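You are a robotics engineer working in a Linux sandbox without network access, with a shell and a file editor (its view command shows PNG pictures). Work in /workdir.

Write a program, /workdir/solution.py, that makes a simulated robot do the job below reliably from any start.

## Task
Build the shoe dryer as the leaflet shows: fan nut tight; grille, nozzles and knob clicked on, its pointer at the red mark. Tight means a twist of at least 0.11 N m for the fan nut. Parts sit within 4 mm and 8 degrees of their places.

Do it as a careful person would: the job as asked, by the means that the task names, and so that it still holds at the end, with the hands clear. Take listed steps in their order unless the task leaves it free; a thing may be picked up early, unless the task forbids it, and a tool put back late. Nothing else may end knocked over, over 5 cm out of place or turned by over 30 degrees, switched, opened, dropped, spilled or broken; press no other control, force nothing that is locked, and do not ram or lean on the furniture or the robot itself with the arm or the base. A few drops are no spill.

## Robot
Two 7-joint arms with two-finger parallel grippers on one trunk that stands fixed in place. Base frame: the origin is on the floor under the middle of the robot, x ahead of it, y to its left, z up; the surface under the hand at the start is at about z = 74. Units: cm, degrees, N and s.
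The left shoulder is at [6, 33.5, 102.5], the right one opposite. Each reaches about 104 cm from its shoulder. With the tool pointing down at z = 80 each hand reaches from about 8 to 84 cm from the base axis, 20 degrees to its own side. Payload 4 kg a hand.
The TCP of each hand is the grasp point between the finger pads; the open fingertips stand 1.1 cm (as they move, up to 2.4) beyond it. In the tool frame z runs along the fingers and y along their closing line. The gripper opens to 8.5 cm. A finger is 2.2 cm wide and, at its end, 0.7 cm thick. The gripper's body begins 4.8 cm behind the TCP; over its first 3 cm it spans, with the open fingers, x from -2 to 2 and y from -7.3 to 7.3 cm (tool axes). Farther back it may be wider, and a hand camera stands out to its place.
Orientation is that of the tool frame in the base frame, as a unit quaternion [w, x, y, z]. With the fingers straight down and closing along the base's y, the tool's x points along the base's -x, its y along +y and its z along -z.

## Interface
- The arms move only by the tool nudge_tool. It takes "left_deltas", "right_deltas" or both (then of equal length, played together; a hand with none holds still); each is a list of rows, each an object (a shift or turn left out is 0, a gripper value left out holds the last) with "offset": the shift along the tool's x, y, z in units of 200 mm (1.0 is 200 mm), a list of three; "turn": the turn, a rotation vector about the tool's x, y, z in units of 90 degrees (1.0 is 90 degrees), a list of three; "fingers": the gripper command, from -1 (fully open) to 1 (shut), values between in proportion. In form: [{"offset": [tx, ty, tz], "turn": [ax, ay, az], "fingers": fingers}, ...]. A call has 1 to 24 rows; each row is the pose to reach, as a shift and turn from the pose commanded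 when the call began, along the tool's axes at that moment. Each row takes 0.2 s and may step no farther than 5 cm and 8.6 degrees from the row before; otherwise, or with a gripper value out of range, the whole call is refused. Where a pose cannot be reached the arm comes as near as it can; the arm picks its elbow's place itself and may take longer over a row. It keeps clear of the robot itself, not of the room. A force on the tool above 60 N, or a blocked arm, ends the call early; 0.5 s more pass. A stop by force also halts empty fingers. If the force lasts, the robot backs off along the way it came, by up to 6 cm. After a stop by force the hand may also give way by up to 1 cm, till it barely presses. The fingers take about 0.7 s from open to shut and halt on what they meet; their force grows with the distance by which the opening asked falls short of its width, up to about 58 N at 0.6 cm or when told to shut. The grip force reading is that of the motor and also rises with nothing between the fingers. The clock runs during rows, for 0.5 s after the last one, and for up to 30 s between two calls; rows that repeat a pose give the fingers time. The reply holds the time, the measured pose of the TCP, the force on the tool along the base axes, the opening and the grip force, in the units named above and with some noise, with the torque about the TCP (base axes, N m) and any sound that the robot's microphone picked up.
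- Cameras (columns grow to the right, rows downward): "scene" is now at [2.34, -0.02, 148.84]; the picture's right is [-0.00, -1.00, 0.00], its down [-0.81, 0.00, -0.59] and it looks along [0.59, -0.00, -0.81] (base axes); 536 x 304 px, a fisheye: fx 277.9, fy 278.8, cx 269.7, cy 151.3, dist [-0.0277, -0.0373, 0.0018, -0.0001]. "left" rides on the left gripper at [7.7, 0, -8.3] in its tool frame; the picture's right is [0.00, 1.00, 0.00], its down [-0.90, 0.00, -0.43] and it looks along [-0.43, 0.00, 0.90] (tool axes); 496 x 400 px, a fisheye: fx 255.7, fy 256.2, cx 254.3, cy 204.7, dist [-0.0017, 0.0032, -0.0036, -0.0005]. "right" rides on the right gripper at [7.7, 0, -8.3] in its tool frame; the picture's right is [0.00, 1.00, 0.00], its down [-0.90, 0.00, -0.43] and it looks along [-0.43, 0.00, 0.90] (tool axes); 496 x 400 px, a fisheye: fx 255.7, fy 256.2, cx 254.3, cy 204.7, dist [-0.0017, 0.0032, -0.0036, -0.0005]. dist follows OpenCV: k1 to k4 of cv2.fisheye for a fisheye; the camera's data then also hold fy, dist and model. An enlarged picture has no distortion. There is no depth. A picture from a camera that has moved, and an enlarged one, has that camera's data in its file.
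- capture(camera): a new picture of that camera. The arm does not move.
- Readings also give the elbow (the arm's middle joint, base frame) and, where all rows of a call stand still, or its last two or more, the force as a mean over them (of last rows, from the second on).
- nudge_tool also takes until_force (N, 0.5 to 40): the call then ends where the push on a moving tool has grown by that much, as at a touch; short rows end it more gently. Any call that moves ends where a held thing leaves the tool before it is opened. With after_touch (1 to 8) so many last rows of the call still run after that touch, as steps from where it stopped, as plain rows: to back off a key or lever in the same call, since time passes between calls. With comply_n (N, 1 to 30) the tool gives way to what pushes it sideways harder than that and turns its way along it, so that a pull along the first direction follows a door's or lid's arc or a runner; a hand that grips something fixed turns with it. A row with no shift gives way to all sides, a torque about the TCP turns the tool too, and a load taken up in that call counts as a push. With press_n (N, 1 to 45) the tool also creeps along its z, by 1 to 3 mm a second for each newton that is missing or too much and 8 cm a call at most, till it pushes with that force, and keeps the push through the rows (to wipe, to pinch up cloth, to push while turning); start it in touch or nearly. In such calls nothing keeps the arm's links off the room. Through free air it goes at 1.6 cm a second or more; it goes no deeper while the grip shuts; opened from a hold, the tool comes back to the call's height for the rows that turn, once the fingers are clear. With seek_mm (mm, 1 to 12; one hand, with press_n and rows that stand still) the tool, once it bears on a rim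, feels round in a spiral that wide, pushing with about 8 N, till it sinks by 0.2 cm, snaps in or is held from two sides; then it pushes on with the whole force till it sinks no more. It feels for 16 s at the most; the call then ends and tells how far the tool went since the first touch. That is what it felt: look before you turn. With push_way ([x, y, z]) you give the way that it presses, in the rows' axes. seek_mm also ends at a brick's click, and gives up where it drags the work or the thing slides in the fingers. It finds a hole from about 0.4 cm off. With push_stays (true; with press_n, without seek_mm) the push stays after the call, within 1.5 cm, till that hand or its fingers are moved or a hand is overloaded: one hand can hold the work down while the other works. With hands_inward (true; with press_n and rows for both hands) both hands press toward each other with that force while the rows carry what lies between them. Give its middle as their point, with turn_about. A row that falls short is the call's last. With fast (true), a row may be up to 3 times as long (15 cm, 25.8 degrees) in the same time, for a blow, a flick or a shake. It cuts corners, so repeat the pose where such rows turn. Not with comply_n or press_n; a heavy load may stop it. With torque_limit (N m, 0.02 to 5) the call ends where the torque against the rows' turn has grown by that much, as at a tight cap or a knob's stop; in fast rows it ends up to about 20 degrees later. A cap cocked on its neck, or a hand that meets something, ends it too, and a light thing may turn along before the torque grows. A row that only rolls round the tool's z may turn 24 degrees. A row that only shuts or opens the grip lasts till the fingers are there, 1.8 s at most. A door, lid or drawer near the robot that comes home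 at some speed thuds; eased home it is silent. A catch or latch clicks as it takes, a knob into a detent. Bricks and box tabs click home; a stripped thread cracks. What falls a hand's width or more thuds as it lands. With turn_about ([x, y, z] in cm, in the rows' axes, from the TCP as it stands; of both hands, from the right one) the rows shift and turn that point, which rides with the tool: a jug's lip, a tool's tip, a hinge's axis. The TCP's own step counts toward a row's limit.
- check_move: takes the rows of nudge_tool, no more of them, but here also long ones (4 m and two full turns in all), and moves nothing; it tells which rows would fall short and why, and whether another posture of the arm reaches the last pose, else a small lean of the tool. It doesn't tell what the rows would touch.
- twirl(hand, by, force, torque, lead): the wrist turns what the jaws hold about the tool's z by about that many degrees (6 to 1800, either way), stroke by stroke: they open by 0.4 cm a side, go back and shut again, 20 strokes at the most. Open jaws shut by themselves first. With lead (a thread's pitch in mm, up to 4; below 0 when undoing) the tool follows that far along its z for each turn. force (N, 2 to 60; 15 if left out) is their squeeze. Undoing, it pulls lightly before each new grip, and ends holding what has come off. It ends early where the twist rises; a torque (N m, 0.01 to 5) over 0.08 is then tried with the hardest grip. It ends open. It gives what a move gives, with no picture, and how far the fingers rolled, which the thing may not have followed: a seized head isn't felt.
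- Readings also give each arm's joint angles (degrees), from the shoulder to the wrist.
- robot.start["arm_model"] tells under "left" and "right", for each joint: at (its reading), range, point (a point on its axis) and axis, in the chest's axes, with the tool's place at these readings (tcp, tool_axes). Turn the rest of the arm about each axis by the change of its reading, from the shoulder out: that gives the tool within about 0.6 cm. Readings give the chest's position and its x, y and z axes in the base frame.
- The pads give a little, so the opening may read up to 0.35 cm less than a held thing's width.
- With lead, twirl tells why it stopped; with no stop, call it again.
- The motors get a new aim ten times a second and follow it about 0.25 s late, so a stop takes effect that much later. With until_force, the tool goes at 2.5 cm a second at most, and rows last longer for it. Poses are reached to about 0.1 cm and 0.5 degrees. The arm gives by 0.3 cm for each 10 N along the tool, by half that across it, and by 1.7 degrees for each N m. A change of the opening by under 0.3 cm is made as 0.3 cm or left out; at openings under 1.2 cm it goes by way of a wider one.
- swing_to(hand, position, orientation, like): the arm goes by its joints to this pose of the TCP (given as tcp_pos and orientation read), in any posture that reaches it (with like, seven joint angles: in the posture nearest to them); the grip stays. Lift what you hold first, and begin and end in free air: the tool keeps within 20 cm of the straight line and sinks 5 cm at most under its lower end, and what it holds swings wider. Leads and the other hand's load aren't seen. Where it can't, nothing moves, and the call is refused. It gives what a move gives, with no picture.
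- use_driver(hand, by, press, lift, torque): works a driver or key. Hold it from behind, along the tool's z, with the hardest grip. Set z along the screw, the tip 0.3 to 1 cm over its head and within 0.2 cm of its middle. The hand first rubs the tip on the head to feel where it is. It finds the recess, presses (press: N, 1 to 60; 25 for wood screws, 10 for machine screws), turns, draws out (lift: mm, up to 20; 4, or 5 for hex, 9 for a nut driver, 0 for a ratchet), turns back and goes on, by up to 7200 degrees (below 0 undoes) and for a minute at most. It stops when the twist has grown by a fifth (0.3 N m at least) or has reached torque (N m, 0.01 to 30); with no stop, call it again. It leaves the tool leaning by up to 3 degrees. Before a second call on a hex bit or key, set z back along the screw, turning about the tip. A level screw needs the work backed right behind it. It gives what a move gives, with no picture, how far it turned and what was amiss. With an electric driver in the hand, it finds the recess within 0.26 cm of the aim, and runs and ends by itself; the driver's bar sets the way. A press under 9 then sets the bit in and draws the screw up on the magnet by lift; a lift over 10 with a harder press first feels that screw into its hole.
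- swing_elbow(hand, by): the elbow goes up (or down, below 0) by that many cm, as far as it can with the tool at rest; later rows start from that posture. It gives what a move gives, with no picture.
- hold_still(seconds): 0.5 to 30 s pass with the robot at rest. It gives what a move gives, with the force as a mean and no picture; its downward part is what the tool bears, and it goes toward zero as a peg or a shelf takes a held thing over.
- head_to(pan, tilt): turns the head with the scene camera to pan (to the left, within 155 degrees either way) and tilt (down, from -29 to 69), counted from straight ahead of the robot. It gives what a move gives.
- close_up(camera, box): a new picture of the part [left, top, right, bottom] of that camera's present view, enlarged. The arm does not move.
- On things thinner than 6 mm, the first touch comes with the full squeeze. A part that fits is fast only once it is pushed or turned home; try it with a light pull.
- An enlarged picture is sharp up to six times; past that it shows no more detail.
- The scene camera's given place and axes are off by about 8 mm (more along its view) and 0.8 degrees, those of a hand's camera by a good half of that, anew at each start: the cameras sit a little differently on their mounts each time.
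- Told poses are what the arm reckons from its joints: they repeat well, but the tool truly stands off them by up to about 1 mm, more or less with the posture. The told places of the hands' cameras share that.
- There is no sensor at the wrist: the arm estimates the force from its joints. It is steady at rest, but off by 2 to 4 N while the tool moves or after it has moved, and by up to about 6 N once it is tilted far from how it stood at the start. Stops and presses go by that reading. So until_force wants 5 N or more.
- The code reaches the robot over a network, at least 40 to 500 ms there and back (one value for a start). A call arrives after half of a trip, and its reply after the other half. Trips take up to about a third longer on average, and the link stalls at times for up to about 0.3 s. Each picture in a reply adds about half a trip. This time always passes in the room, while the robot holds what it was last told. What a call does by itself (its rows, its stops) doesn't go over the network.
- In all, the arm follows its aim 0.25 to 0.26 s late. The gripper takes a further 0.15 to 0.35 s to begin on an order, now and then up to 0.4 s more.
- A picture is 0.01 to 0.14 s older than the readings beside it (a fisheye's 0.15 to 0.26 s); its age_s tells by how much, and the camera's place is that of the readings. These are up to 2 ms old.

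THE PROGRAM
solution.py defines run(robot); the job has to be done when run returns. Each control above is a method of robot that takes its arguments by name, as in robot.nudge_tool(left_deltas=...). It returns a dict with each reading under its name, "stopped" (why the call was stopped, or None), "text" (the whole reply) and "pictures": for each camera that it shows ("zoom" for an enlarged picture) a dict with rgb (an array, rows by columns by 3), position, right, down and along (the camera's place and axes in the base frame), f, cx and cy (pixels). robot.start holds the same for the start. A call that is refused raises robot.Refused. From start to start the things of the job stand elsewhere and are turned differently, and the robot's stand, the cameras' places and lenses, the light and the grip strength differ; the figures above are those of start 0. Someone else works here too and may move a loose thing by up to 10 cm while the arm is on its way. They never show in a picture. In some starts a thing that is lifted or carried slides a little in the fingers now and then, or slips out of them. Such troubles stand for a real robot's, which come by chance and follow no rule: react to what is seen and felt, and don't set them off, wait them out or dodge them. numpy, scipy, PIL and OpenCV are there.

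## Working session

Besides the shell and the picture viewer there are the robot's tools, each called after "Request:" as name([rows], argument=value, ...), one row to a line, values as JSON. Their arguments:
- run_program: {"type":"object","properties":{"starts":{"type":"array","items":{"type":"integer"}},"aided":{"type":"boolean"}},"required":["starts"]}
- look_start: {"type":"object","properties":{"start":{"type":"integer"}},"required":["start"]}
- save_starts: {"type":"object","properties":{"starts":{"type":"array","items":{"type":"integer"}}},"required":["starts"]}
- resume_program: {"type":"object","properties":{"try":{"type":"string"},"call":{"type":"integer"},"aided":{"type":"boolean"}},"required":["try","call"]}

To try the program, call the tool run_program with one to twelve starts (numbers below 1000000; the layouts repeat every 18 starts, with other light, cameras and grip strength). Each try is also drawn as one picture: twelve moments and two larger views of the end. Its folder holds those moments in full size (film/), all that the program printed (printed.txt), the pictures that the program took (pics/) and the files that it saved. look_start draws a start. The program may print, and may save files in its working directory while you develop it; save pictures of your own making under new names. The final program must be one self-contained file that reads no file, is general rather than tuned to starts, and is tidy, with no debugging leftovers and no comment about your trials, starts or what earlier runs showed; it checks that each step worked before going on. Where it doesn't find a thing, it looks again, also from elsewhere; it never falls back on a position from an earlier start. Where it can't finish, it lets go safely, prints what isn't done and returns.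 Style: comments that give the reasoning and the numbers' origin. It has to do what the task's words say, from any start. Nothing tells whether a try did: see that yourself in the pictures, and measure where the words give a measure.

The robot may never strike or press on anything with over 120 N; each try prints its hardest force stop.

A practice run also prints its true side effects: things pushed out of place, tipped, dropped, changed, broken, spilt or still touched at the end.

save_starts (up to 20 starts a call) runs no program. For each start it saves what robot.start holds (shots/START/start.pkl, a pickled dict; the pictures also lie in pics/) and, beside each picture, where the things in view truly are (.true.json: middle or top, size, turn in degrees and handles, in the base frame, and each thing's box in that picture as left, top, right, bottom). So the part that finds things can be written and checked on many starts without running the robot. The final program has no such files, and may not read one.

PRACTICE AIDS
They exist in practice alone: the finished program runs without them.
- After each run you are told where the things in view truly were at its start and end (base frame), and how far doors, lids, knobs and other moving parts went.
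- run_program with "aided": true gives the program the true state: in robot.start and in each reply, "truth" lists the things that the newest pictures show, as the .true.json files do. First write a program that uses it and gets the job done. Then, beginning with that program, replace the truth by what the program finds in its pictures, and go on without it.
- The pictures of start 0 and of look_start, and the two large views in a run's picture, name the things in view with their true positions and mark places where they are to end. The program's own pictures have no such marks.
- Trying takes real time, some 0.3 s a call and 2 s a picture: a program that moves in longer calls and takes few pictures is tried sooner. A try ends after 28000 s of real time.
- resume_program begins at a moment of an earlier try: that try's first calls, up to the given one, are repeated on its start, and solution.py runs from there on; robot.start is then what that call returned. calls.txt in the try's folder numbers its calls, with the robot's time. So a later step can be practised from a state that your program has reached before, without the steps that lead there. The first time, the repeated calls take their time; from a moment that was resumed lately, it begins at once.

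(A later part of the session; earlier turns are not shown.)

```bash
cd /workdir; cut -c1-230 runs/016_start4/log.txt | head -150
```

```text
[44 86s]   fit refined dryer score 0.59 shown 0.59 n 2682 moved [0.09, -0.04, 0.0] [0.0, 0.0, 0.1] [59.0, -1.93, 80.38]
[44 86s] survey: missing [] dryer [59.0, -1.93, 80.38] 0.16 odd []
[44 86s] == step 0 fan wheel
[44 86s]  plan right tilt 0 merit -0.6 from [66.5, -25.4, 74.9] ptilt 0 to [59.0, -1.9, 76.8]
[47 106s]   fit pick fan wheel score 0.88 shown 1.00 n 491 moved [-0.09, 0.0, 0.05] [0.0, 0.0, 0.0] err[-0.08, 0.15, 0.03] truetilt 0
[52 117s] TROUBLE Trouble the fingers did not get the fan wheel ['advance', 'install', 'pick']
[73 151s]   fit refined dryer score 0.64 shown 0.58 n 2622 moved [-0.0, 0.01, 0.0] [0.0, 0.0, -0.1] [59.0, -1.92, 80.38]
[73 151s] survey: missing [] dryer [59.0, -1.92, 80.38] 0.06 odd []
[73 151s] == step 0 fan wheel
[73 151s]  plan right tilt 0 merit -0.6 from [66.7, -31.7, 74.9] ptilt 0 to [59.0, -1.9, 76.8]
[76 166s]   fit pick fan wheel score 0.84 shown 1.00 n 491 moved [-0.04, -0.01, 0.03] [0.0, 0.0, 0.0] err[-0.08, 0.03, 0.01] truetilt 0
[79 173s]   gripped 2.19
[82 179s]   fit see_load fan wheel score 0.81 shown 0.87 n 344 moved [0.04, 0.07, 0.03] [-0.0, 0.0, -0.0] err[-0.07, 0.04, 0.07] truetilt 0
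[82 179s]   fit aim dryer score 0.56 shown 0.38 n 218 moved [-0.07, 0.01, 0.0] [0.0, 0.0, -0.3] [58.94, -1.91, 80.38]
[84 184s]     nudge_tool {'until_force': 9} z 80.88 F [-0.4, 0.6, 2.0] stopped in row 14 (right hand): the force on the tool changed by as much as was asked; the commanded pose now 
[88 189s]   leaned gap -0.04 click False lastF [-4.2, -0.9, 14.4]
[88 189s]   inserted gap -0.04 xy [0.08, -0.07] home True
[91 192s]   fit identify fan wheel score 0.85 shown 0.83 n 407 moved [0.07, -0.05, 0.1] [0.0, 0.0, 0.0] err[-0.1, 0.05, 0.08] truetilt 0
[91 192s]   fit identify fan wheel score 0.43 shown 0.87 n 423 moved [0.11, -0.02, -0.26] [0.0, 0.0, 0.0] err[-0.06, 0.07, 0.82] truetilt 0
[91 192s]   fit identify fan wheel score 0.35 shown 0.88 n 434 moved [0.09, 0.0, 0.4] [0.0, 0.0, 0.0] err[-0.08, 0.09, 2.59] truetilt 0
[91 192s]   fit identify fan wheel score 0.43 shown 0.91 n 448 moved [0.08, 0.05, -0.15] [0.0, 0.0, 0.0] err[-0.08, 0.14, 3.13] truetilt 0
[91 192s]   inspect proud 0.10
[91 192s] == step 1 fan nut
[91 192s]  plan right tilt 0 merit -1.9 from [43.1, -36.5, 74.9] ptilt 0 to [58.9, -1.9, 79.6]
[94 197s]   fit pick fan nut score 0.89 shown 1.00 n 251 moved [0.03, -0.0, -0.0] [0.0, 0.0, 0.0] err[0.04, 0.11, 0.03] truetilt 0
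[97 204s]   gripped 2.24
[100 210s]   fit see_load fan nut score 0.80 shown 1.00 n 88 moved [-0.06, 0.01, -0.01] [0.6, -1.1, -0.0] err[-0.13, 0.08, 0.02] truetilt 0
[100 210s]   fit aim dryer score 0.54 shown 0.49 n 275 moved [-0.02, 0.02, 0.0] [0.0, 0.0, -0.1] [58.91, -1.89, 80.38]
[102 214s]     nudge_tool {'until_force': 9} z 83.14 F [1.2, 1.2, 2.4] stopped in row 6 (right hand): the force on the tool changed by as much as was asked; the commanded pose now l
[103 223s]     twirl {'hand': 'right', 'by': 90, 'force': 30, 'torque': 0.05, 'lead': 1.25} z 83.09 F [-0.1, 0.8, 0.8] fingers rolled: 90.0
[103 223s]   inserted gap 0.72 xy [0.02, 0.06] home False
[106 226s]   fit identify fan nut score 0.87 shown 1.00 n 251 moved [0.03, 0.05, 0.69] [0.0, 0.0, 0.0] err[-0.06, 0.16, -0.03] truetilt 0
[106 226s]   inspect proud 0.69
[106 226s]  plan right tilt 0 merit -1.9 from [58.9, -1.8, 80.3] ptilt 0 to [58.9, -1.9, 79.6]
[109 231s]   fit pick fan nut score 0.88 shown 1.00 n 250 moved [-0.03, -0.06, 0.0] [0.0, 0.0, 0.0] err[-0.08, 0.09, -0.02] truetilt 0
[112 238s]   gripped 2.24
[113 302s]     twirl {'hand': 'right', 'by': 1800, 'force': 30, 'torque': 0.15, 'lead': 1.25} z 82.78 F [0.5, 0.2, -0.4] fingers rolled: 900.0
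[114 374s]     twirl {'hand': 'right', 'by': 1800, 'force': 30, 'torque': 0.15, 'lead': 1.25} z 82.52 F [-0.2, 0.5, -0.8] fingers rolled: 900.0
[115 413s]     twirl {'hand': 'right', 'by': 1800, 'force': 30, 'torque': 0.15, 'lead': 1.25} z 82.51 F [1.2, 1.5, 0.7] fingers rolled: 245.0 / stopped: the twist at the wrist rose to the torque asked for
[118 416s]   fit identify fan nut score 0.88 shown 1.00 n 250 moved [0.02, 0.01, 0.04] [0.0, 0.0, 0.0] err[-0.06, 0.12, 0.02] truetilt 0
[118 416s]   inspect proud 0.04
[121 422s]     nudge_tool {'until_force': 9} z 83.34 F [0.1, 1.1, 2.4] stopped in row 8 (right hand): the force on the tool changed by as much as was asked; the commanded pose now l
[122 424s]   pressed proud 0.00
[123 424s]   fit identify fan nut score 0.89 shown 1.00 n 240 moved [0.03, -0.01, 0.05] [0.0, 0.0, 0.0] err[-0.05, 0.1, 0.04] truetilt 0
[123 424s]   inspect proud 0.05
[123 424s] == step 2 filter
[123 424s]  plan right tilt 0 merit 1.3 from [54.5, -25.9, 74.9] ptilt 0 to [58.9, -1.9, 81.0]
[126 428s]   fit pick filter score 0.89 shown 1.00 n 452 moved [-0.09, 0.04, -0.02] [0.0, 0.0, 0.0] err[-0.07, 0.09, -0.01] truetilt 0
[129 435s]   gripped 1.59
[132 440s]   fit see_load filter score 0.85 shown 0.86 n 374 moved [0.02, 0.06, -0.0] [0.2, -0.3, 0.0] err[-0.13, 0.05, -0.0] truetilt 1
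[132 440s]   fit aim dryer score 0.57 shown 0.32 n 188 moved [0.03, -0.04, 0.0] [0.0, 0.0, -0.0] [58.94, -1.93, 80.38]
[134 444s]     nudge_tool {'until_force': 9} z 84.44 F [-0.5, 2.1, 1.5] stopped in row 9 (right hand): the force on the tool changed by as much as was asked; the commanded pose now l
[138 449s]   leaned gap 0.02 click False lastF [-4.7, -1.0, 14.9]
[138 449s]   inserted gap 0.02 xy [0.07, 0.05] home True
[141 452s]   fit identify filter score 0.83 shown 0.77 n 348 moved [0.07, 0.04, 0.0] [0.0, 0.0, 0.0] err[-0.09, 0.11, -0.04] truetilt 1
[141 452s]   fit identify filter score 0.60 shown 0.86 n 388 moved [0.12, 0.12, 0.11] [0.0, 0.0, 0.0] err[-0.04, 0.19, 1.17] truetilt 1
[141 452s]   inspect proud 0.00
[141 452s] == step 3 grille
[141 452s]  plan right tilt 0 merit 2.3 from [64.1, -42.7, 74.9] ptilt 0 to [58.9, -1.9, 81.8]
[144 457s]   fit pick grille score 0.87 shown 0.99 n 1128 moved [-0.03, 0.02, 0.03] [0.0, 0.0, 0.0] err[-0.04, 0.16, 0.02] truetilt 0
[147 464s]   gripped 2.19
[151 471s]   fit see_load grille score 0.74 shown 0.82 n 931 moved [-0.01, 0.07, -0.05] [-0.1, 0.2, -0.0] err[-0.15, 0.05, -0.07] truetilt 1
[151 471s]   fit aim dryer score 0.64 shown 0.24 n 138 moved [0.06, 0.04, 0.0] [0.0, 0.0, 0.2] [59.0, -1.89, 80.38]
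[153 475s]     nudge_tool {'until_force': 9} z 86.55 F [-0.8, 1.1, 2.4] stopped in row 7 (right hand): the force on the tool changed by as much as was asked; the commanded pose now l
[161 484s]   leaned gap 0.08 click False lastF [-10.4, -5.3, 30.4]
[161 484s]   inserted gap 0.08 xy [-0.02, 0.05] home False
[164 488s]   fit identify grille score 0.82 shown 0.99 n 1120 moved [-0.01, 0.02, 0.06] [0.0, 0.0, 0.0] err[-0.11, 0.03, -0.07] truetilt 0
[164 488s]   inspect proud 0.06
[167 494s]     nudge_tool {'until_force': 9} z 87.9 F [-1.4, 1.2, 2.2] stopped in row 9 (right hand): the force on the tool changed by as much as was asked; the commanded pose now l
[177 504s]     nudge_tool {} z 87.78 F [-15.2, -6.7, 42.6] heard: snap
[178 505s]   leaned gap 0.02 click True lastF [-15.2, -6.7, 42.6]
[179 507s]   pressed proud 0.00
[180 507s]   fit identify grille score 0.82 shown 0.97 n 1102 moved [-0.05, -0.02, -0.04] [0.0, 0.0, 0.0] err[-0.15, 0.09, -0.07] truetilt 0
[180 507s]   inspect proud -0.04
[180 507s] == step 4 knob
[180 507s]  plan right tilt 0 merit 0.6 from [48.5, -40.7, 74.9] ptilt 0 to [49.2, -1.9, 80.5]
[183 512s]   fit pick knob score 0.82 shown 1.00 n 445 moved [-0.04, 0.03, 0.01] [0.0, 0.0, -0.1] err[-0.06, 0.16, 0.01] truetilt 0 dyaw 2
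[186 519s]   gripped 2.97
[190 527s]   fit see_load knob score 0.75 shown 1.00 n 153 moved [-0.04, -0.02, 0.03] [-0.0, -0.0, -1.4] err[0.04, 0.0, -0.01] truetilt 0 dyaw 1
[190 527s]   fit aim dryer score 0.68 shown 0.21 n 113 moved [-0.04, -0.06, 0.0] [0.0, 0.0, 0.1] [58.96, -1.95, 80.38]
[192 531s]     nudge_tool {'until_force': 9} z 83.9 F [0.6, 1.2, 2.0] stopped in row 7 (right hand): the force on the tool changed by as much as was asked; the commanded pose now l
[199 538s]   leaned gap 0.11 click False lastF [-5.3, -5.1, 30.4]
[199 538s]   inserted gap 0.11 xy [0.1, -0.03] home False
[202 542s]   fit identify knob score 0.70 shown 1.00 n 447 moved [0.06, 0.01, 0.18] [0.0, 0.0, 0.0] err[-0.09, -0.02, 0.07] truetilt 0 dyaw -0
[202 542s]   fit identify knob score 0.70 shown 1.00 n 447 moved [0.0, 0.0, 0.0] [0.0, 0.0, -1.5] err[-0.09, -0.02, 0.07] truetilt 0 dyaw -2
[202 542s]   inspect proud 0.18
[205 548s]     nudge_tool {'until_force': 9} z 85.0 F [-0.5, 0.7, 3.6] stopped in row 8 (right hand): the force on the tool changed by as much as was asked; the commanded pose now l
[212 555s]     nudge_tool {} z 84.87 F [-8.3, -5.5, 36.3] heard: snap
[213 556s]   leaned gap -0.02 click True lastF [-8.3, -5.5, 36.3]
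[214 558s]   pressed proud 0.00
[215 558s]   fit identify knob score 0.68 shown 1.00 n 441 moved [0.08, 0.01, 0.09] [0.0, 0.0, 0.0] err[-0.06, -0.03, 0.09] truetilt 0 dyaw -0
[215 558s]   fit identify knob score 0.68 shown 1.00 n 441 moved [0.0, 0.0, 0.0] [0.0, 0.0, -0.4] err[-0.06, -0.03, 0.09] truetilt 0 dyaw -1
[215 558s]   inspect proud 0.09
[215 558s] == step 5 cartridge
[215 558s]  plan left tilt 19 merit 0.1 from [41.7, -27.9, 74.9] ptilt 0 to [68.6, -2.0, 77.9]
[220 571s]   fit pick cartridge score 0.92 shown 1.00 n 164 moved [0.11, -0.07, -0.01] [0.0, 0.0, 1.0] err[0.09, 0.05, -0.03] truetilt 0 dyaw -0
[223 579s]   gripped 5.0
[226 585s]   fit see_load cartridge score 0.88 shown 1.00 n 160 moved [-0.02, -0.01, -0.03] [-0.0, -0.0, 0.0] err[-0.02, 0.03, -0.05] truetilt 0 dyaw 1
[226 585s]   fit aim dryer score 0.69 shown 0.09 n 52 moved [0.04, 0.12, 0.0] [0.0, 0.0, 0.0] [59.0, -1.83, 80.38]
[228 589s]     nudge_tool {'until_force': 9} z 85.35 F [1.5, -2.1, 0.6] stopped in row 7 (left hand): the force on the tool changed by as much as was asked; the commanded pose now li
[244 606s]   leaned gap -0.09 click False lastF [-5.4, 3.5, 30.7]
[244 606s]   inserted gap -0.09 xy [0.0, -0.16] home False
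[247 610s]   fit identify cartridge score 0.91 shown 1.00 n 164 moved [0.02, -0.13, -0.19] [0.0, 0.0, 0.0] err[0.04, 0.04, -0.21] truetilt 1 dyaw -0
[247 610s]   fit identify cartridge score 0.92 shown 1.00 n 164 moved [0.02, -0.13, -1.26] [0.0, 0.0, 0.0] err[0.04, 0.04, -0.18] truetilt 1 dyaw -0
[247 610s]   fit identify cartridge score 0.45 shown 1.00 n 164 moved [0.04, -0.09, -0.36] [0.0, 0.0, 0.0] err[0.06, 0.07, 1.82] truetilt 1 dyaw -0
[247 610s]   inspect proud -0.16
[250 617s]     nudge_tool {'until_force': 9} z 85.48 F [-1.1, 0.3, 1.1] stopped in row 13 (left hand): the force on the tool changed by as much as was asked; the commanded pose now l
[262 630s]   leaned gap 0.01 click False lastF [-11.5, 7.5, 37.3]
[263 632s]   pressed proud 0.01
[264 632s]   fit identify cartridge score 0.91 shown 1.00 n 164 moved [0.05, -0.14, -0.19] [0.0, 0.0, 0.0] err[0.07, 0.03, -0.21] truetilt 0 dyaw -0
[264 632s]   fit identify cartridge score 0.93 shown 1.00 n 164 moved [0.06, -0.14, -1.24] [0.0, 0.0, 0.0] err[0.08, 0.02, -0.16] truetilt 0 dyaw -0
[264 632s]   fit identify cartridge score 0.39 shown 1.00 n 164 moved [0.01, -0.13, 0.32] [0.0, 0.0, 0.0] err[0.03, 0.03, 2.51] truetilt 0 dyaw -0
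[264 632s]   inspect proud -0.14
[264 632s] == step 6 strainer
[264 632s]  plan right tilt 10 merit -0.4 from [47.5, 19.0, 74.9] ptilt 0 to [67.4, -12.6, 81.6]
[268 643s]   fit pick strainer score 0.89 shown 1.00 n 476 moved [-0.11, 0.01, 0.01] [0.0, 0.0, 0.0] err[-0.11, 0.06, 0.04] truetilt 0
[271 650s]   gripped 3.21
[274 656s]   fit see_load strainer score 0.80 shown 1.00 n 213 moved [-0.08, 0.03, 0.04] [-0.1, 0.2, -0.0] err[-0.11, 0.09, -0.02] truetilt 0
[274 656s]   fit aim dryer score 0.55 shown 0.15 n 85 moved [0.06, -0.03, 0.0] [0.0, 0.0, 0.1] [59.06, -1.86, 80.38]
[276 660s]   inserted gap 3.38 xy [0.04, -0.07] home True
[279 663s]   fit identify strainer score 0.94 shown 0.67 n 279 moved [0.08, -0.03, 0.07] [0.0, 0.0, 0.0] err[-0.08, 0.11, 0.06] truetilt 0
[279 663s]   inspect proud 0.07
[279 663s] == step 7 strainer
[279 663s]  plan left tilt 0 merit -0.8 from [47.4, 41.4, 74.9] ptilt 0 to [67.4, 8.9, 81.6]
[283 671s]   fit pick strainer score 0.88 shown 1.00 n 474 moved [-0.04, -0.0, -0.0] [0.0, 0.0, 0.0] err[-0.03, 0.06, 0.03] truetilt 0
[286 679s]   gripped 3.08
[289 685s]   fit see_load strainer score 0.85 shown 1.00 n 163 moved [-0.11, 0.03, -0.1] [0.3, 1.1, -0.0] err[-0.07, 0.06, -0.14] truetilt 1
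[289 685s]   fit aim dryer score 0.51 shown 0.17 n 91 moved [0.17, -0.09, 0.0] [0.0, 0.0, -0.0] [59.23, -1.95, 80.38]
[291 689s]   inserted gap 3.21 xy [0.01, 0.03] home True
[294 693s]   fit identify strainer score 0.95 shown 0.50 n 205 moved [0.02, -0.03, 0.03] [0.0, 0.0, 0.0] err[0.02, 0.03, 0.02] truetilt 0
[294 693s]   inspect proud 0.03
[294 693s] == step 8 strainer
[294 693s]  plan left tilt 0 merit -0.4 from [47.5, 26.0, 74.9] ptilt 0 to [50.9, -12.8, 81.6]
[297 697s]   fit pick strainer score 0.88 shown 1.00 n 476 moved [-0.01, 0.0, -0.01] [0.0, 0.0, 0.0] err[0.0, 0.04, 0.02] truetilt 0
[300 704s]   gripped 3.21
[303 710s]   fit see_load strainer score 0.88 shown 1.00 n 137 moved [-0.06, 0.04, -0.07] [0.3, 0.3, 0.0] err[-0.03, 0.06, -0.12] truetilt 0
[303 710s]   fit aim dryer score 0.54 shown 0.19 n 106 moved [-0.15, -0.04, 0.0] [0.0, 0.0, -0.1] [59.07, -1.98, 80.38]
[305 714s]   inserted gap 3.22 xy [0.01, 0.03] home True
[308 718s]   fit identify strainer score 0.89 shown 0.53 n 216 moved [-0.02, 0.04, 0.13] [0.0, 0.0, 0.0] err[0.06, -0.04, 0.11] truetilt 0
[308 718s]   inspect proud 0.13
[308 718s] == step 9 strainer
[308 718s]  plan left tilt 0 merit 0.1 from [47.5, 33.0, 74.9] ptilt 0 to [50.7, 8.8, 81.6]
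[311 723s]   fit pick strainer score 0.84 shown 1.00 n 481 moved [-0.04, 0.01, -0.02] [0.0, 0.0, 0.0] err[-0.02, 0.04, 0.01] truetilt 0
[314 730s]   gripped 3.08
[317 735s]   fit see_load strainer score 0.84 shown 1.00 n 142 moved [-0.07, 0.05, -0.07] [0.4, 0.7, -0.0] err[-0.02, 0.03, -0.11] truetilt 1
[317 735s]   fit aim dryer score 0.68 shown 0.16 n 89 moved [0.1, -0.0, 0.0] [0.0, 0.0, 0.1] [59.18, -1.98, 80.38]
[319 738s]     nudge_tool {'until_force': 9} z 84.84 F [1.1, 0.3, 2.2] stopped in row 6 (left hand): the force on the tool changed by as much as was asked; the commanded pose now li
[320 742s]     nudge_tool {'press_n': 10, 'seek_mm': 4} z 84.23 F [0.0, 0.4, 3.8] stopped in row 2 (left hand): it sank and bears again, or is held from two sides; the commanded pose is now th
[320 742s]   inserted gap 3.16 xy [-0.2, 0.04] home True
[323 746s]   fit identify strainer score 0.84 shown 0.55 n 228 moved [-0.07, -0.0, 0.24] [0.0, 0.0, 0.0] err[0.12, 0.01, 0.23] truetilt 0
```

View /workdir/runs/016_start4/film.png

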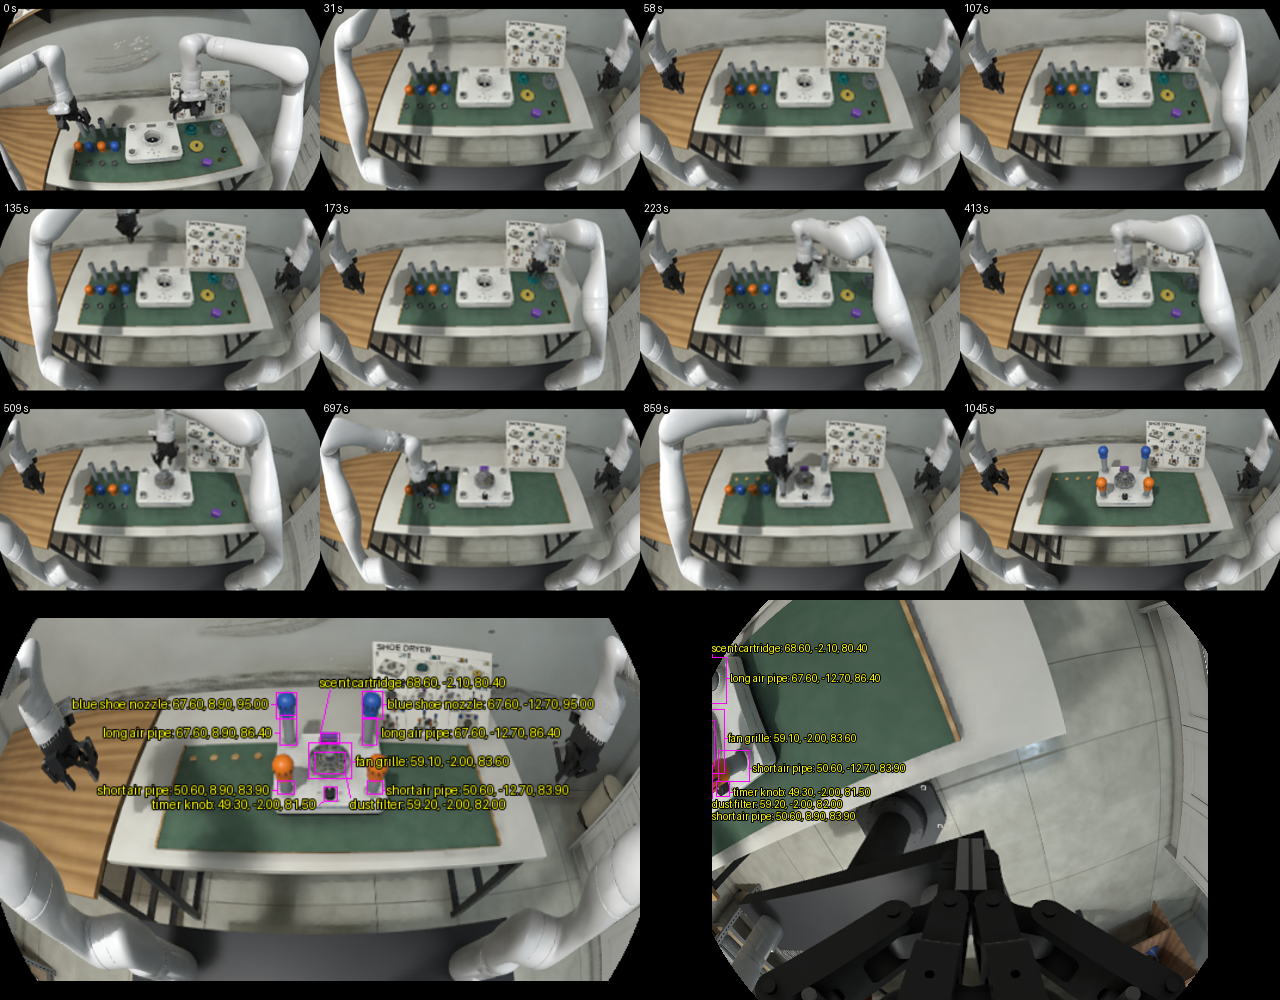

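```bash
cd /workdir; cut -c1-200 runs/016_start4/log.txt | sed -n '150,400p' | grep -v "fit pick\|gripped\|plan" | sed 's/stopped in row.*//' | head -90
```

```text
[323 746s]   fit identify strainer score 0.84 shown 0.55 n 228 moved [-0.07, -0.0, 0.24] [0.0, 0.0, 0.0] err[0.12, 0.01, 0.23] truetilt 0
[323 746s]   inspect proud 0.24
[323 746s] == step 10 long pipe
[333 766s]   fit see_load long pipe score 0.71 shown 0.89 n 131 moved [0.04, -0.03, -0.07] [0.1, 0.1, 0.0] err[0.08, 0.04, -0.05] truetilt 0
[333 766s]   fit aim dryer score 0.63 shown 0.14 n 82 moved [-0.01, 0.01, 0.0] [0.0, 0.0, 0.1] [59.16, -1.97, 80.38]
[341 778s]   leaned gap -0.16 click False lastF [-2.4, 1.5, 15.7]
[341 778s]   inserted gap -0.16 xy [0.08, -0.04] home True
[344 782s]   fit identify long pipe score 0.82 shown 1.00 n 128 moved [-0.02, -0.01, -0.04] [0.1, 0.2, 0.0] err[-0.02, 0.03, -0.06] truetilt 0
[344 782s]   fit identify long pipe score 0.82 shown 1.00 n 128 moved [-0.02, -0.01, -1.11] [0.1, 0.2, 0.0] err[-0.02, 0.03, -0.03] truetilt 0
[344 782s]   fit identify long pipe score 0.44 shown 1.00 n 128 moved [0.01, 0.0, 0.1] [-0.3, -0.5, -0.0] err[-0.09, 0.09, 2.29] truetilt 0
[344 782s]   inspect proud -0.01
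[344 782s] == step 11 long pipe
[353 798s]   fit see_load long pipe score 0.71 shown 0.92 n 160 moved [-0.04, 0.02, -0.05] [-0.0, -0.1, 0.0] err[0.02, 0.04, -0.01] truetilt 1
[353 798s]   fit aim dryer score 0.49 shown 0.23 n 132 moved [-0.09, 0.04, 0.0] [0.0, 0.0, 0.1] [59.07, -1.93, 80.38]
[359 807s]   leaned gap -0.06 click False lastF [-0.5, 1.1, 16.1]
[359 807s]   inserted gap -0.06 xy [0.11, -0.02] home True
[362 810s]   fit identify long pipe score 0.76 shown 0.90 n 147 moved [-0.01, 0.03, -0.01] [0.4, 0.7, -0.0] err[-0.11, 0.08, -0.03] truetilt 0
[362 810s]   fit identify long pipe score 0.70 shown 0.91 n 146 moved [-0.04, 0.03, -1.05] [0.4, 0.8, -0.0] err[-0.13, 0.08, 0.03] truetilt 0
[362 810s]   fit identify long pipe score 0.23 shown 1.00 n 161 moved [0.05, 0.0, -0.16] [0.6, -0.1, 0.0] err[-0.16, 0.03, 2.02] truetilt 0
[362 810s]   inspect proud -0.01
[362 810s] == step 12 short pipe
[372 830s]   fit see_load short pipe score 0.69 shown 0.92 n 185 moved [-0.05, 0.09, -0.1] [0.1, 0.2, -0.0] err[0.02, 0.03, -0.08] truetilt 0
[372 830s]   fit aim dryer score 0.49 shown 0.30 n 167 moved [0.01, -0.02, 0.0] [0.0, 0.0, -0.1] [59.08, -1.95, 80.38]
[377 837s]   leaned gap -0.07 click False lastF [-3.9, 4.3, 14.8]
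[377 837s]   inserted gap -0.07 xy [0.03, -0.06] home True
[380 842s]   fit identify short pipe score 0.76 shown 0.88 n 223 moved [-0.02, 0.03, -0.04] [0.0, 0.1, 0.0] err[0.0, 0.07, -0.06] truetilt 0
[380 842s]   fit identify short pipe score 0.75 shown 0.88 n 223 moved [0.01, -0.0, -1.15] [-0.3, -0.2, 0.0] err[0.01, 0.06, -0.07] truetilt 0
[380 842s]   fit identify short pipe score 0.21 shown 0.94 n 238 moved [-0.01, 0.01, -0.52] [0.3, 0.3, 0.0] err[0.03, 0.03, 1.66] truetilt 0
[380 842s]   inspect proud -0.04
[380 842s] == step 13 short pipe
[389 859s]   fit see_load short pipe score 0.71 shown 0.93 n 199 moved [-0.01, 0.02, -0.11] [0.1, 0.1, -0.0] err[-0.07, 0.05, -0.13] truetilt 0
[389 859s]   fit aim dryer score 0.70 shown 0.15 n 92 moved [0.12, 0.0, 0.0] [0.0, 0.0, 0.0] [59.19, -1.94, 80.38]
[393 866s]   leaned gap -0.13 click False lastF [-5.5, 0.8, 15.3]
[393 866s]   inserted gap -0.13 xy [-0.09, 0.03] home True
[396 870s]   fit identify short pipe score 0.76 shown 0.89 n 224 moved [-0.04, -0.0, -0.03] [-0.2, -0.3, 0.0] err[0.03, 0.06, -0.05] truetilt 0
[396 870s]   fit identify short pipe score 0.77 shown 0.89 n 224 moved [-0.04, -0.0, -1.11] [-0.2, -0.3, -0.0] err[0.03, 0.06, -0.03] truetilt 0
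[396 870s]   fit identify short pipe score 0.26 shown 1.00 n 254 moved [-0.06, 0.01, -0.43] [0.3, 0.5, 0.0] err[0.07, 0.03, 1.75] truetilt 0
[396 870s]   inspect proud -0.01
[396 870s] == step 14 blue nozzle
[406 893s]   fit see_load blue nozzle score 0.65 shown 0.98 n 128 moved [-0.24, -0.03, 0.12] [-0.8, 3.1, -0.0] err[-0.06, 0.03, 0.1] truetilt 0
[406 893s]   fit aim dryer score 0.55 shown 0.26 n 150 moved [-0.11, 0.06, 0.0] [0.0, 0.0, -0.0] [59.08, -1.88, 80.38]
[406 893s]   fit aim long pipe score 0.75 shown 0.24 n 37 moved [-0.0, -0.01, 0.0] [-0.1, -0.4, 0.0] err[-0.16, 0.11, -0.03] truetilt 0
[408 897s]     nudge_tool {'until_force': 9} z 97.2 F [0.5, 1.4, 0.0] 
[419 909s]   leaned gap 0.59 click False lastF [-2.0, -1.1, 29.3]
[419 909s]   inserted gap 0.59 xy [0.1, -0.01] home False
[422 912s]   fit identify blue nozzle score 0.89 shown 1.00 n 129 moved [-0.19, -0.03, 0.47] [0.0, 0.0, -0.0] err[-0.1, 0.1, 0.05] truetilt 4
[422 912s]   fit identify blue nozzle score 0.91 shown 1.00 n 129 moved [-0.19, -0.04, -0.63] [0.0, 0.0, -0.0] err[-0.11, 0.09, 0.05] truetilt 4
[422 912s]   inspect proud 0.47
[425 918s]     nudge_tool {'until_force': 9} z 101.16 F [1.3, -0.1, -0.2] 
[434 928s]     nudge_tool {} z 100.69 F [1.6, 1.0, 24.9] heard: snap
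[435 929s]   leaned gap 0.06 click True lastF [1.6, 1.0, 24.9]
[436 931s]   pressed proud 0.00
[437 931s]   fit identify blue nozzle score 0.91 shown 1.00 n 129 moved [0.04, 0.05, 0.09] [0.0, 0.0, -0.0] err[-0.08, 0.08, 0.07] truetilt 0
[437 931s]   fit identify blue nozzle score 0.92 shown 1.00 n 129 moved [0.04, 0.05, -1.01] [0.0, 0.0, -0.0] err[-0.08, 0.08, 0.07] truetilt 0
[437 931s]   inspect proud 0.09
[437 931s] == step 15 blue nozzle
[447 953s]   fit see_load blue nozzle score 0.71 shown 0.97 n 155 moved [0.11, -0.02, 0.22] [-0.1, -0.5, -0.0] err[0.06, 0.04, 0.22] truetilt 0
[447 953s]   fit aim dryer score 0.44 shown 0.29 n 166 moved [0.07, -0.03, 0.0] [0.0, 0.0, -0.1] [59.16, -1.91, 80.38]
[447 953s]   fit aim long pipe score 0.68 shown 0.54 n 74 moved [-0.01, -0.01, 0.0] [-0.1, -0.3, -0.0] err[-0.05, 0.08, -0.02] truetilt 0
[449 956s]     nudge_tool {'until_force': 9} z 97.01 F [0.6, -1.4, 0.3] 
[459 967s]     nudge_tool {} z 96.3 F [-1.1, 0.0, 26.6] heard: snap
[460 968s]   leaned gap 0.39 click True lastF [-1.1, 0.0, 26.6]
[460 968s]   inserted gap 0.39 xy [0.03, -0.04] home True
[463 972s]   fit identify blue nozzle score 0.80 shown 1.00 n 141 moved [0.06, 0.01, -0.06] [0.0, -0.0, -0.0] err[-0.01, 0.01, -0.08] truetilt 1
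[463 972s]   fit identify blue nozzle score 0.81 shown 1.00 n 141 moved [0.06, 0.0, -1.15] [0.0, -0.0, -0.0] err[-0.0, 0.0, -0.06] truetilt 1
[463 972s]   inspect proud -0.05
[463 972s] == step 16 orange nozzle
[473 993s]   fit see_load orange nozzle score 0.73 shown 0.97 n 121 moved [0.05, -0.05, 0.11] [-0.7, -0.7, -0.0] 
[473 993s]   fit aim dryer score 0.61 shown 0.28 n 157 moved [-0.04, -0.05, 0.0] [0.0, 0.0, 0.2] [59.12, -1.96, 80.38]
[473 993s]   fit aim short pipe score 0.66 shown 0.60 n 81 moved [-0.01, 0.01, 0.0] [-0.2, -0.4, -0.0] err[0.02, 0.07, -0.06] truetilt 0
[475 997s]     nudge_tool {'until_force': 9} z 91.66 F [1.8, -1.9, 0.8] 
[482 1004s]     nudge_tool {} z 91.09 F [1.2, -1.3, 19.8] heard: snap
[483 1005s]   leaned gap 0.17 click True lastF [1.2, -1.3, 19.8]
[483 1005s]   inserted gap 0.17 xy [0.05, -0.04] home True
[486 1009s]   fit identify orange nozzle score 0.71 shown 1.00 n 181 moved [-0.12, -0.01, 0.2] [0.0, 0.0, 0.0] 
[486 1009s]   fit identify orange nozzle score 0.71 shown 1.00 n 181 moved [-0.12, -0.01, -0.89] [0.0, 0.0, 0.0] 
[486 1009s]   inspect proud 0.21
[486 1009s] == step 17 orange nozzle
[495 1026s]   fit see_load orange nozzle score 0.77 shown 0.95 n 116 moved [0.06, -0.03, 0.12] [-0.4, -0.7, 0.0] 
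[495 1026s]   fit aim dryer score 0.76 shown 0.17 n 102 moved [0.05, -0.0, 0.0] [0.0, 0.0, -0.0] [59.17, -1.96, 80.38]
[495 1026s]   fit aim short pipe score 0.71 shown 0.60 n 81 moved [0.0, 0.01, 0.0] [-0.1, 0.1, -0.0] err[-0.0, 0.05, -0.03] truetilt 0
[497 1030s]     nudge_tool {'until_force': 9} z 91.58 F [1.2, -0.1, -0.3] 
[503 1037s]     nudge_tool {} z 91.04 F [-0.8, -0.4, 21.0] heard: snap
[504 1038s]   leaned gap 0.22 click True lastF [-0.8, -0.4, 21.0]
[504 1038s]   inserted gap 0.22 xy [-0.01, -0.06] home True
[507 1041s]   fit identify orange nozzle score 0.76 shown 1.00 n 181 moved [-0.11, 0.04, 0.18] [0.0, 0.0, -0.0] 
[507 1041s]   fit identify orange nozzle score 0.76 shown 1.00 n 179 moved [-0.1, 0.04, -0.9] [0.0, 0.0, -0.0] 
[507 1041s]   inspect proud 0.20
[508 1045s] end real 1563
```

```bash
cd /workdir; grep -n "TROUBLE\|== step\|survey" runs/016_start7/log.txt | cut -c1-330
```

```text
8:[51 123s] survey: missing [] dryer [54.04, -11.95, 80.37] 0.03 odd [('orange nozzle', [49.2, 32.0, 77.5], 84, '')]
9:[51 123s] == step 0 fan wheel
23:[70 161s] == step 1 fan nut
46:[102 392s] == step 2 filter
58:[120 424s] == step 3 grille
70:[140 457s] == step 4 knob
89:[173 509s] == step 5 cartridge
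109:[221 579s] == step 6 strainer
114:[229 594s] TROUBLE Trouble a part slipped out of the fingers ['advance', 'install', 'carry', 'travel', 'go', 'follow', 'nudge']
122:[257 658s] survey: missing [] dryer [54.19, -11.91, 80.37] 0.03 odd [('orange nozzle', [49.2, 32.0, 77.5], 85, '')]
123:[257 658s] == step 6 strainer
132:[273 694s] == step 7 strainer
147:[293 736s] TROUBLE Trouble the strainer is not home ['advance', 'install']
198:[371 947s] survey: missing ['strainer'] dryer [54.18, -11.93, 80.37] 0.05 odd [('orange nozzle', [49.2, 32.0, 77.5], 86, '')]
224:[420 1120s] survey: missing ['strainer'] dryer [54.17, -11.92, 80.37] -0.01 odd [('orange nozzle', [49.2, 31.9, 77.5], 86, '')]
225:[420 1120s] == step 7 strainer
238:[439 1158s] TROUBLE Trouble the strainer is not home ['advance', 'install']
301:[530 1394s] survey: missing ['strainer'] dryer [54.19, -11.92, 80.37] 0.06 odd [('orange nozzle', [49.2, 31.9, 77.5], 86, '')]
327:[577 1552s] survey: missing [] dryer [54.18, -11.92, 80.37] 0.05 odd [('orange nozzle', [49.2, 31.9, 77.5], 86, ''), ('strainer', [79.0, -37.9, 77.1], 94, 'err[16.33, -15.12, -1.54] truetilt 0'), ('strainer', [77.6, -37.9, 76.1], 80, 'err[14.87, -15.13, -2.48] truetilt 0')]
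328:[577 1552s] == step 7 strainer
341:[597 1592s] TROUBLE Trouble the strainer is not home ['advance', 'install']
422:[707 1870s] survey: missing ['strainer'] dryer [54.19, -11.93, 80.37] 0.09 odd [('orange nozzle', [49.2, 31.9, 77.5], 86, ''), ('strainer', [79.0, -37.9, 77.2], 95, 'err[16.28, -15.11, -1.37] truetilt 0')]
449:[760 2048s] survey: missing ['strainer'] dryer [54.18, -11.92, 80.37] 0.02 odd [('orange nozzle', [49.2, 31.9, 77.5], 86, ''), ('strainer', [79.0, -37.9, 77.2], 96, 'err[16.29, -15.1, -1.42] truetilt 0')]
450:[760 2048s] == step 7 strainer
451:[760 2048s] TROUBLE Trouble no strainer can be gripped ['advance']
454:[782 2093s] TROUBLE Trouble the right arm was held up ['try_place', 'travel', 'go']
485:[838 2263s] survey: missing ['strainer'] dryer [54.18, -11.91, 80.37] 0.05 odd [('orange nozzle', [49.2, 31.9, 77.5], 86, ''), ('strainer', [78.0, -36.0, 76.8], 85, 'err[15.31, -13.19, -1.83] truetilt 0')]
511:[886 2433s] survey: missing ['strainer'] dryer [54.17, -11.92, 80.37] 0.02 odd [('orange nozzle', [49.2, 31.9, 77.5], 86, '')]
512:[886 2433s] == step 7 strainer
513:[886 2433s] TROUBLE Trouble no strainer is to be seen ['advance']
516:[908 2480s] TROUBLE Trouble the right arm was held up ['try_place', 'travel', 'go']
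553:[966 2641s] survey: missing ['strainer'] dryer [54.18, -11.92, 80.37] 0.04 odd [('orange nozzle', [49.2, 31.9, 77.5], 86, '')]
592:[1034 2850s] survey: missing ['strainer'] dryer [54.17, -11.93, 80.37] 0.01 odd [('orange nozzle', [49.2, 31.9, 77.5], 86, ''), ('strainer', [79.0, -37.8, 77.0], 86, 'err[16.34, -14.98, -1.62] truetilt 0')]
593:[1034 2850s] == step 7 strainer
594:[1034 2850s] TROUBLE Trouble no strainer can be gripped ['advance']
597:[1055 2890s] TROUBLE Trouble the right arm was held up ['try_place', 'travel', 'go']
627:[1098 3021s] survey: missing ['strainer'] dryer [54.17, -11.89, 80.37] 0.08 odd [('orange nozzle', [49.2, 31.9, 77.5], 86, ''), ('strainer', [79.0, -37.9, 77.1], 94, 'err[16.35, -15.12, -1.54] truetilt 0')]
660:[1158 3215s] survey: missing ['strainer'] dryer [54.17, -11.9, 80.37] 0.04 odd [('orange nozzle', [49.2, 32.0, 77.5], 86, '')]
661:[1158 3215s] == step 7 strainer
662:[1158 3215s] TROUBLE Trouble no strainer is to be seen ['advance']
665:[1180 3261s] TROUBLE Trouble the right arm was held up ['try_place', 'travel', 'go']
696:[1231 3413s] survey: missing ['strainer'] dryer [54.18, -11.93, 80.37] 0.03 odd [('orange nozzle', [49.2, 31.9, 77.5], 86, ''), ('strainer', [78.9, -38.1, 77.2], 95, 'err[16.2, -15.26, -1.37] truetilt 0')]
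729:[1293 3614s] survey: missing ['strainer'] dryer [54.17, -11.93, 80.37] -0.01 odd [('orange nozzle', [49.2, 31.9, 77.5], 86, ''), ('strainer', [79.0, -37.9, 77.1], 86, 'err[16.32, -15.07, -1.47] truetilt 0')]
730:[1293 3614s] == step 7 strainer
731:[1293 3614s] TROUBLE Trouble no strainer can be gripped ['advance']
780:[1377 3818s] survey: missing ['strainer'] dryer [54.16, -11.91, 80.37] 0.04 odd [('orange nozzle', [49.2, 31.9, 77.5], 86, '')]
812:[1431 3997s] survey: missing ['strainer'] dryer [54.03, -11.91, 80.37] 0.1 odd [('orange nozzle', [49.2, 31.9, 77.4], 86, ''), ('strainer', [78.9, -53.5, 75.6], 75, 'err[16.22, -30.69, -2.95] truetilt 0')]
813:[1431 3997s] == step 7 strainer
814:[1431 3997s] TROUBLE Trouble no strainer can be gripped ['advance']
817:[1452 4035s] TROUBLE Trouble the dryer is not to be seen ['survey', 'find_dryer']
```

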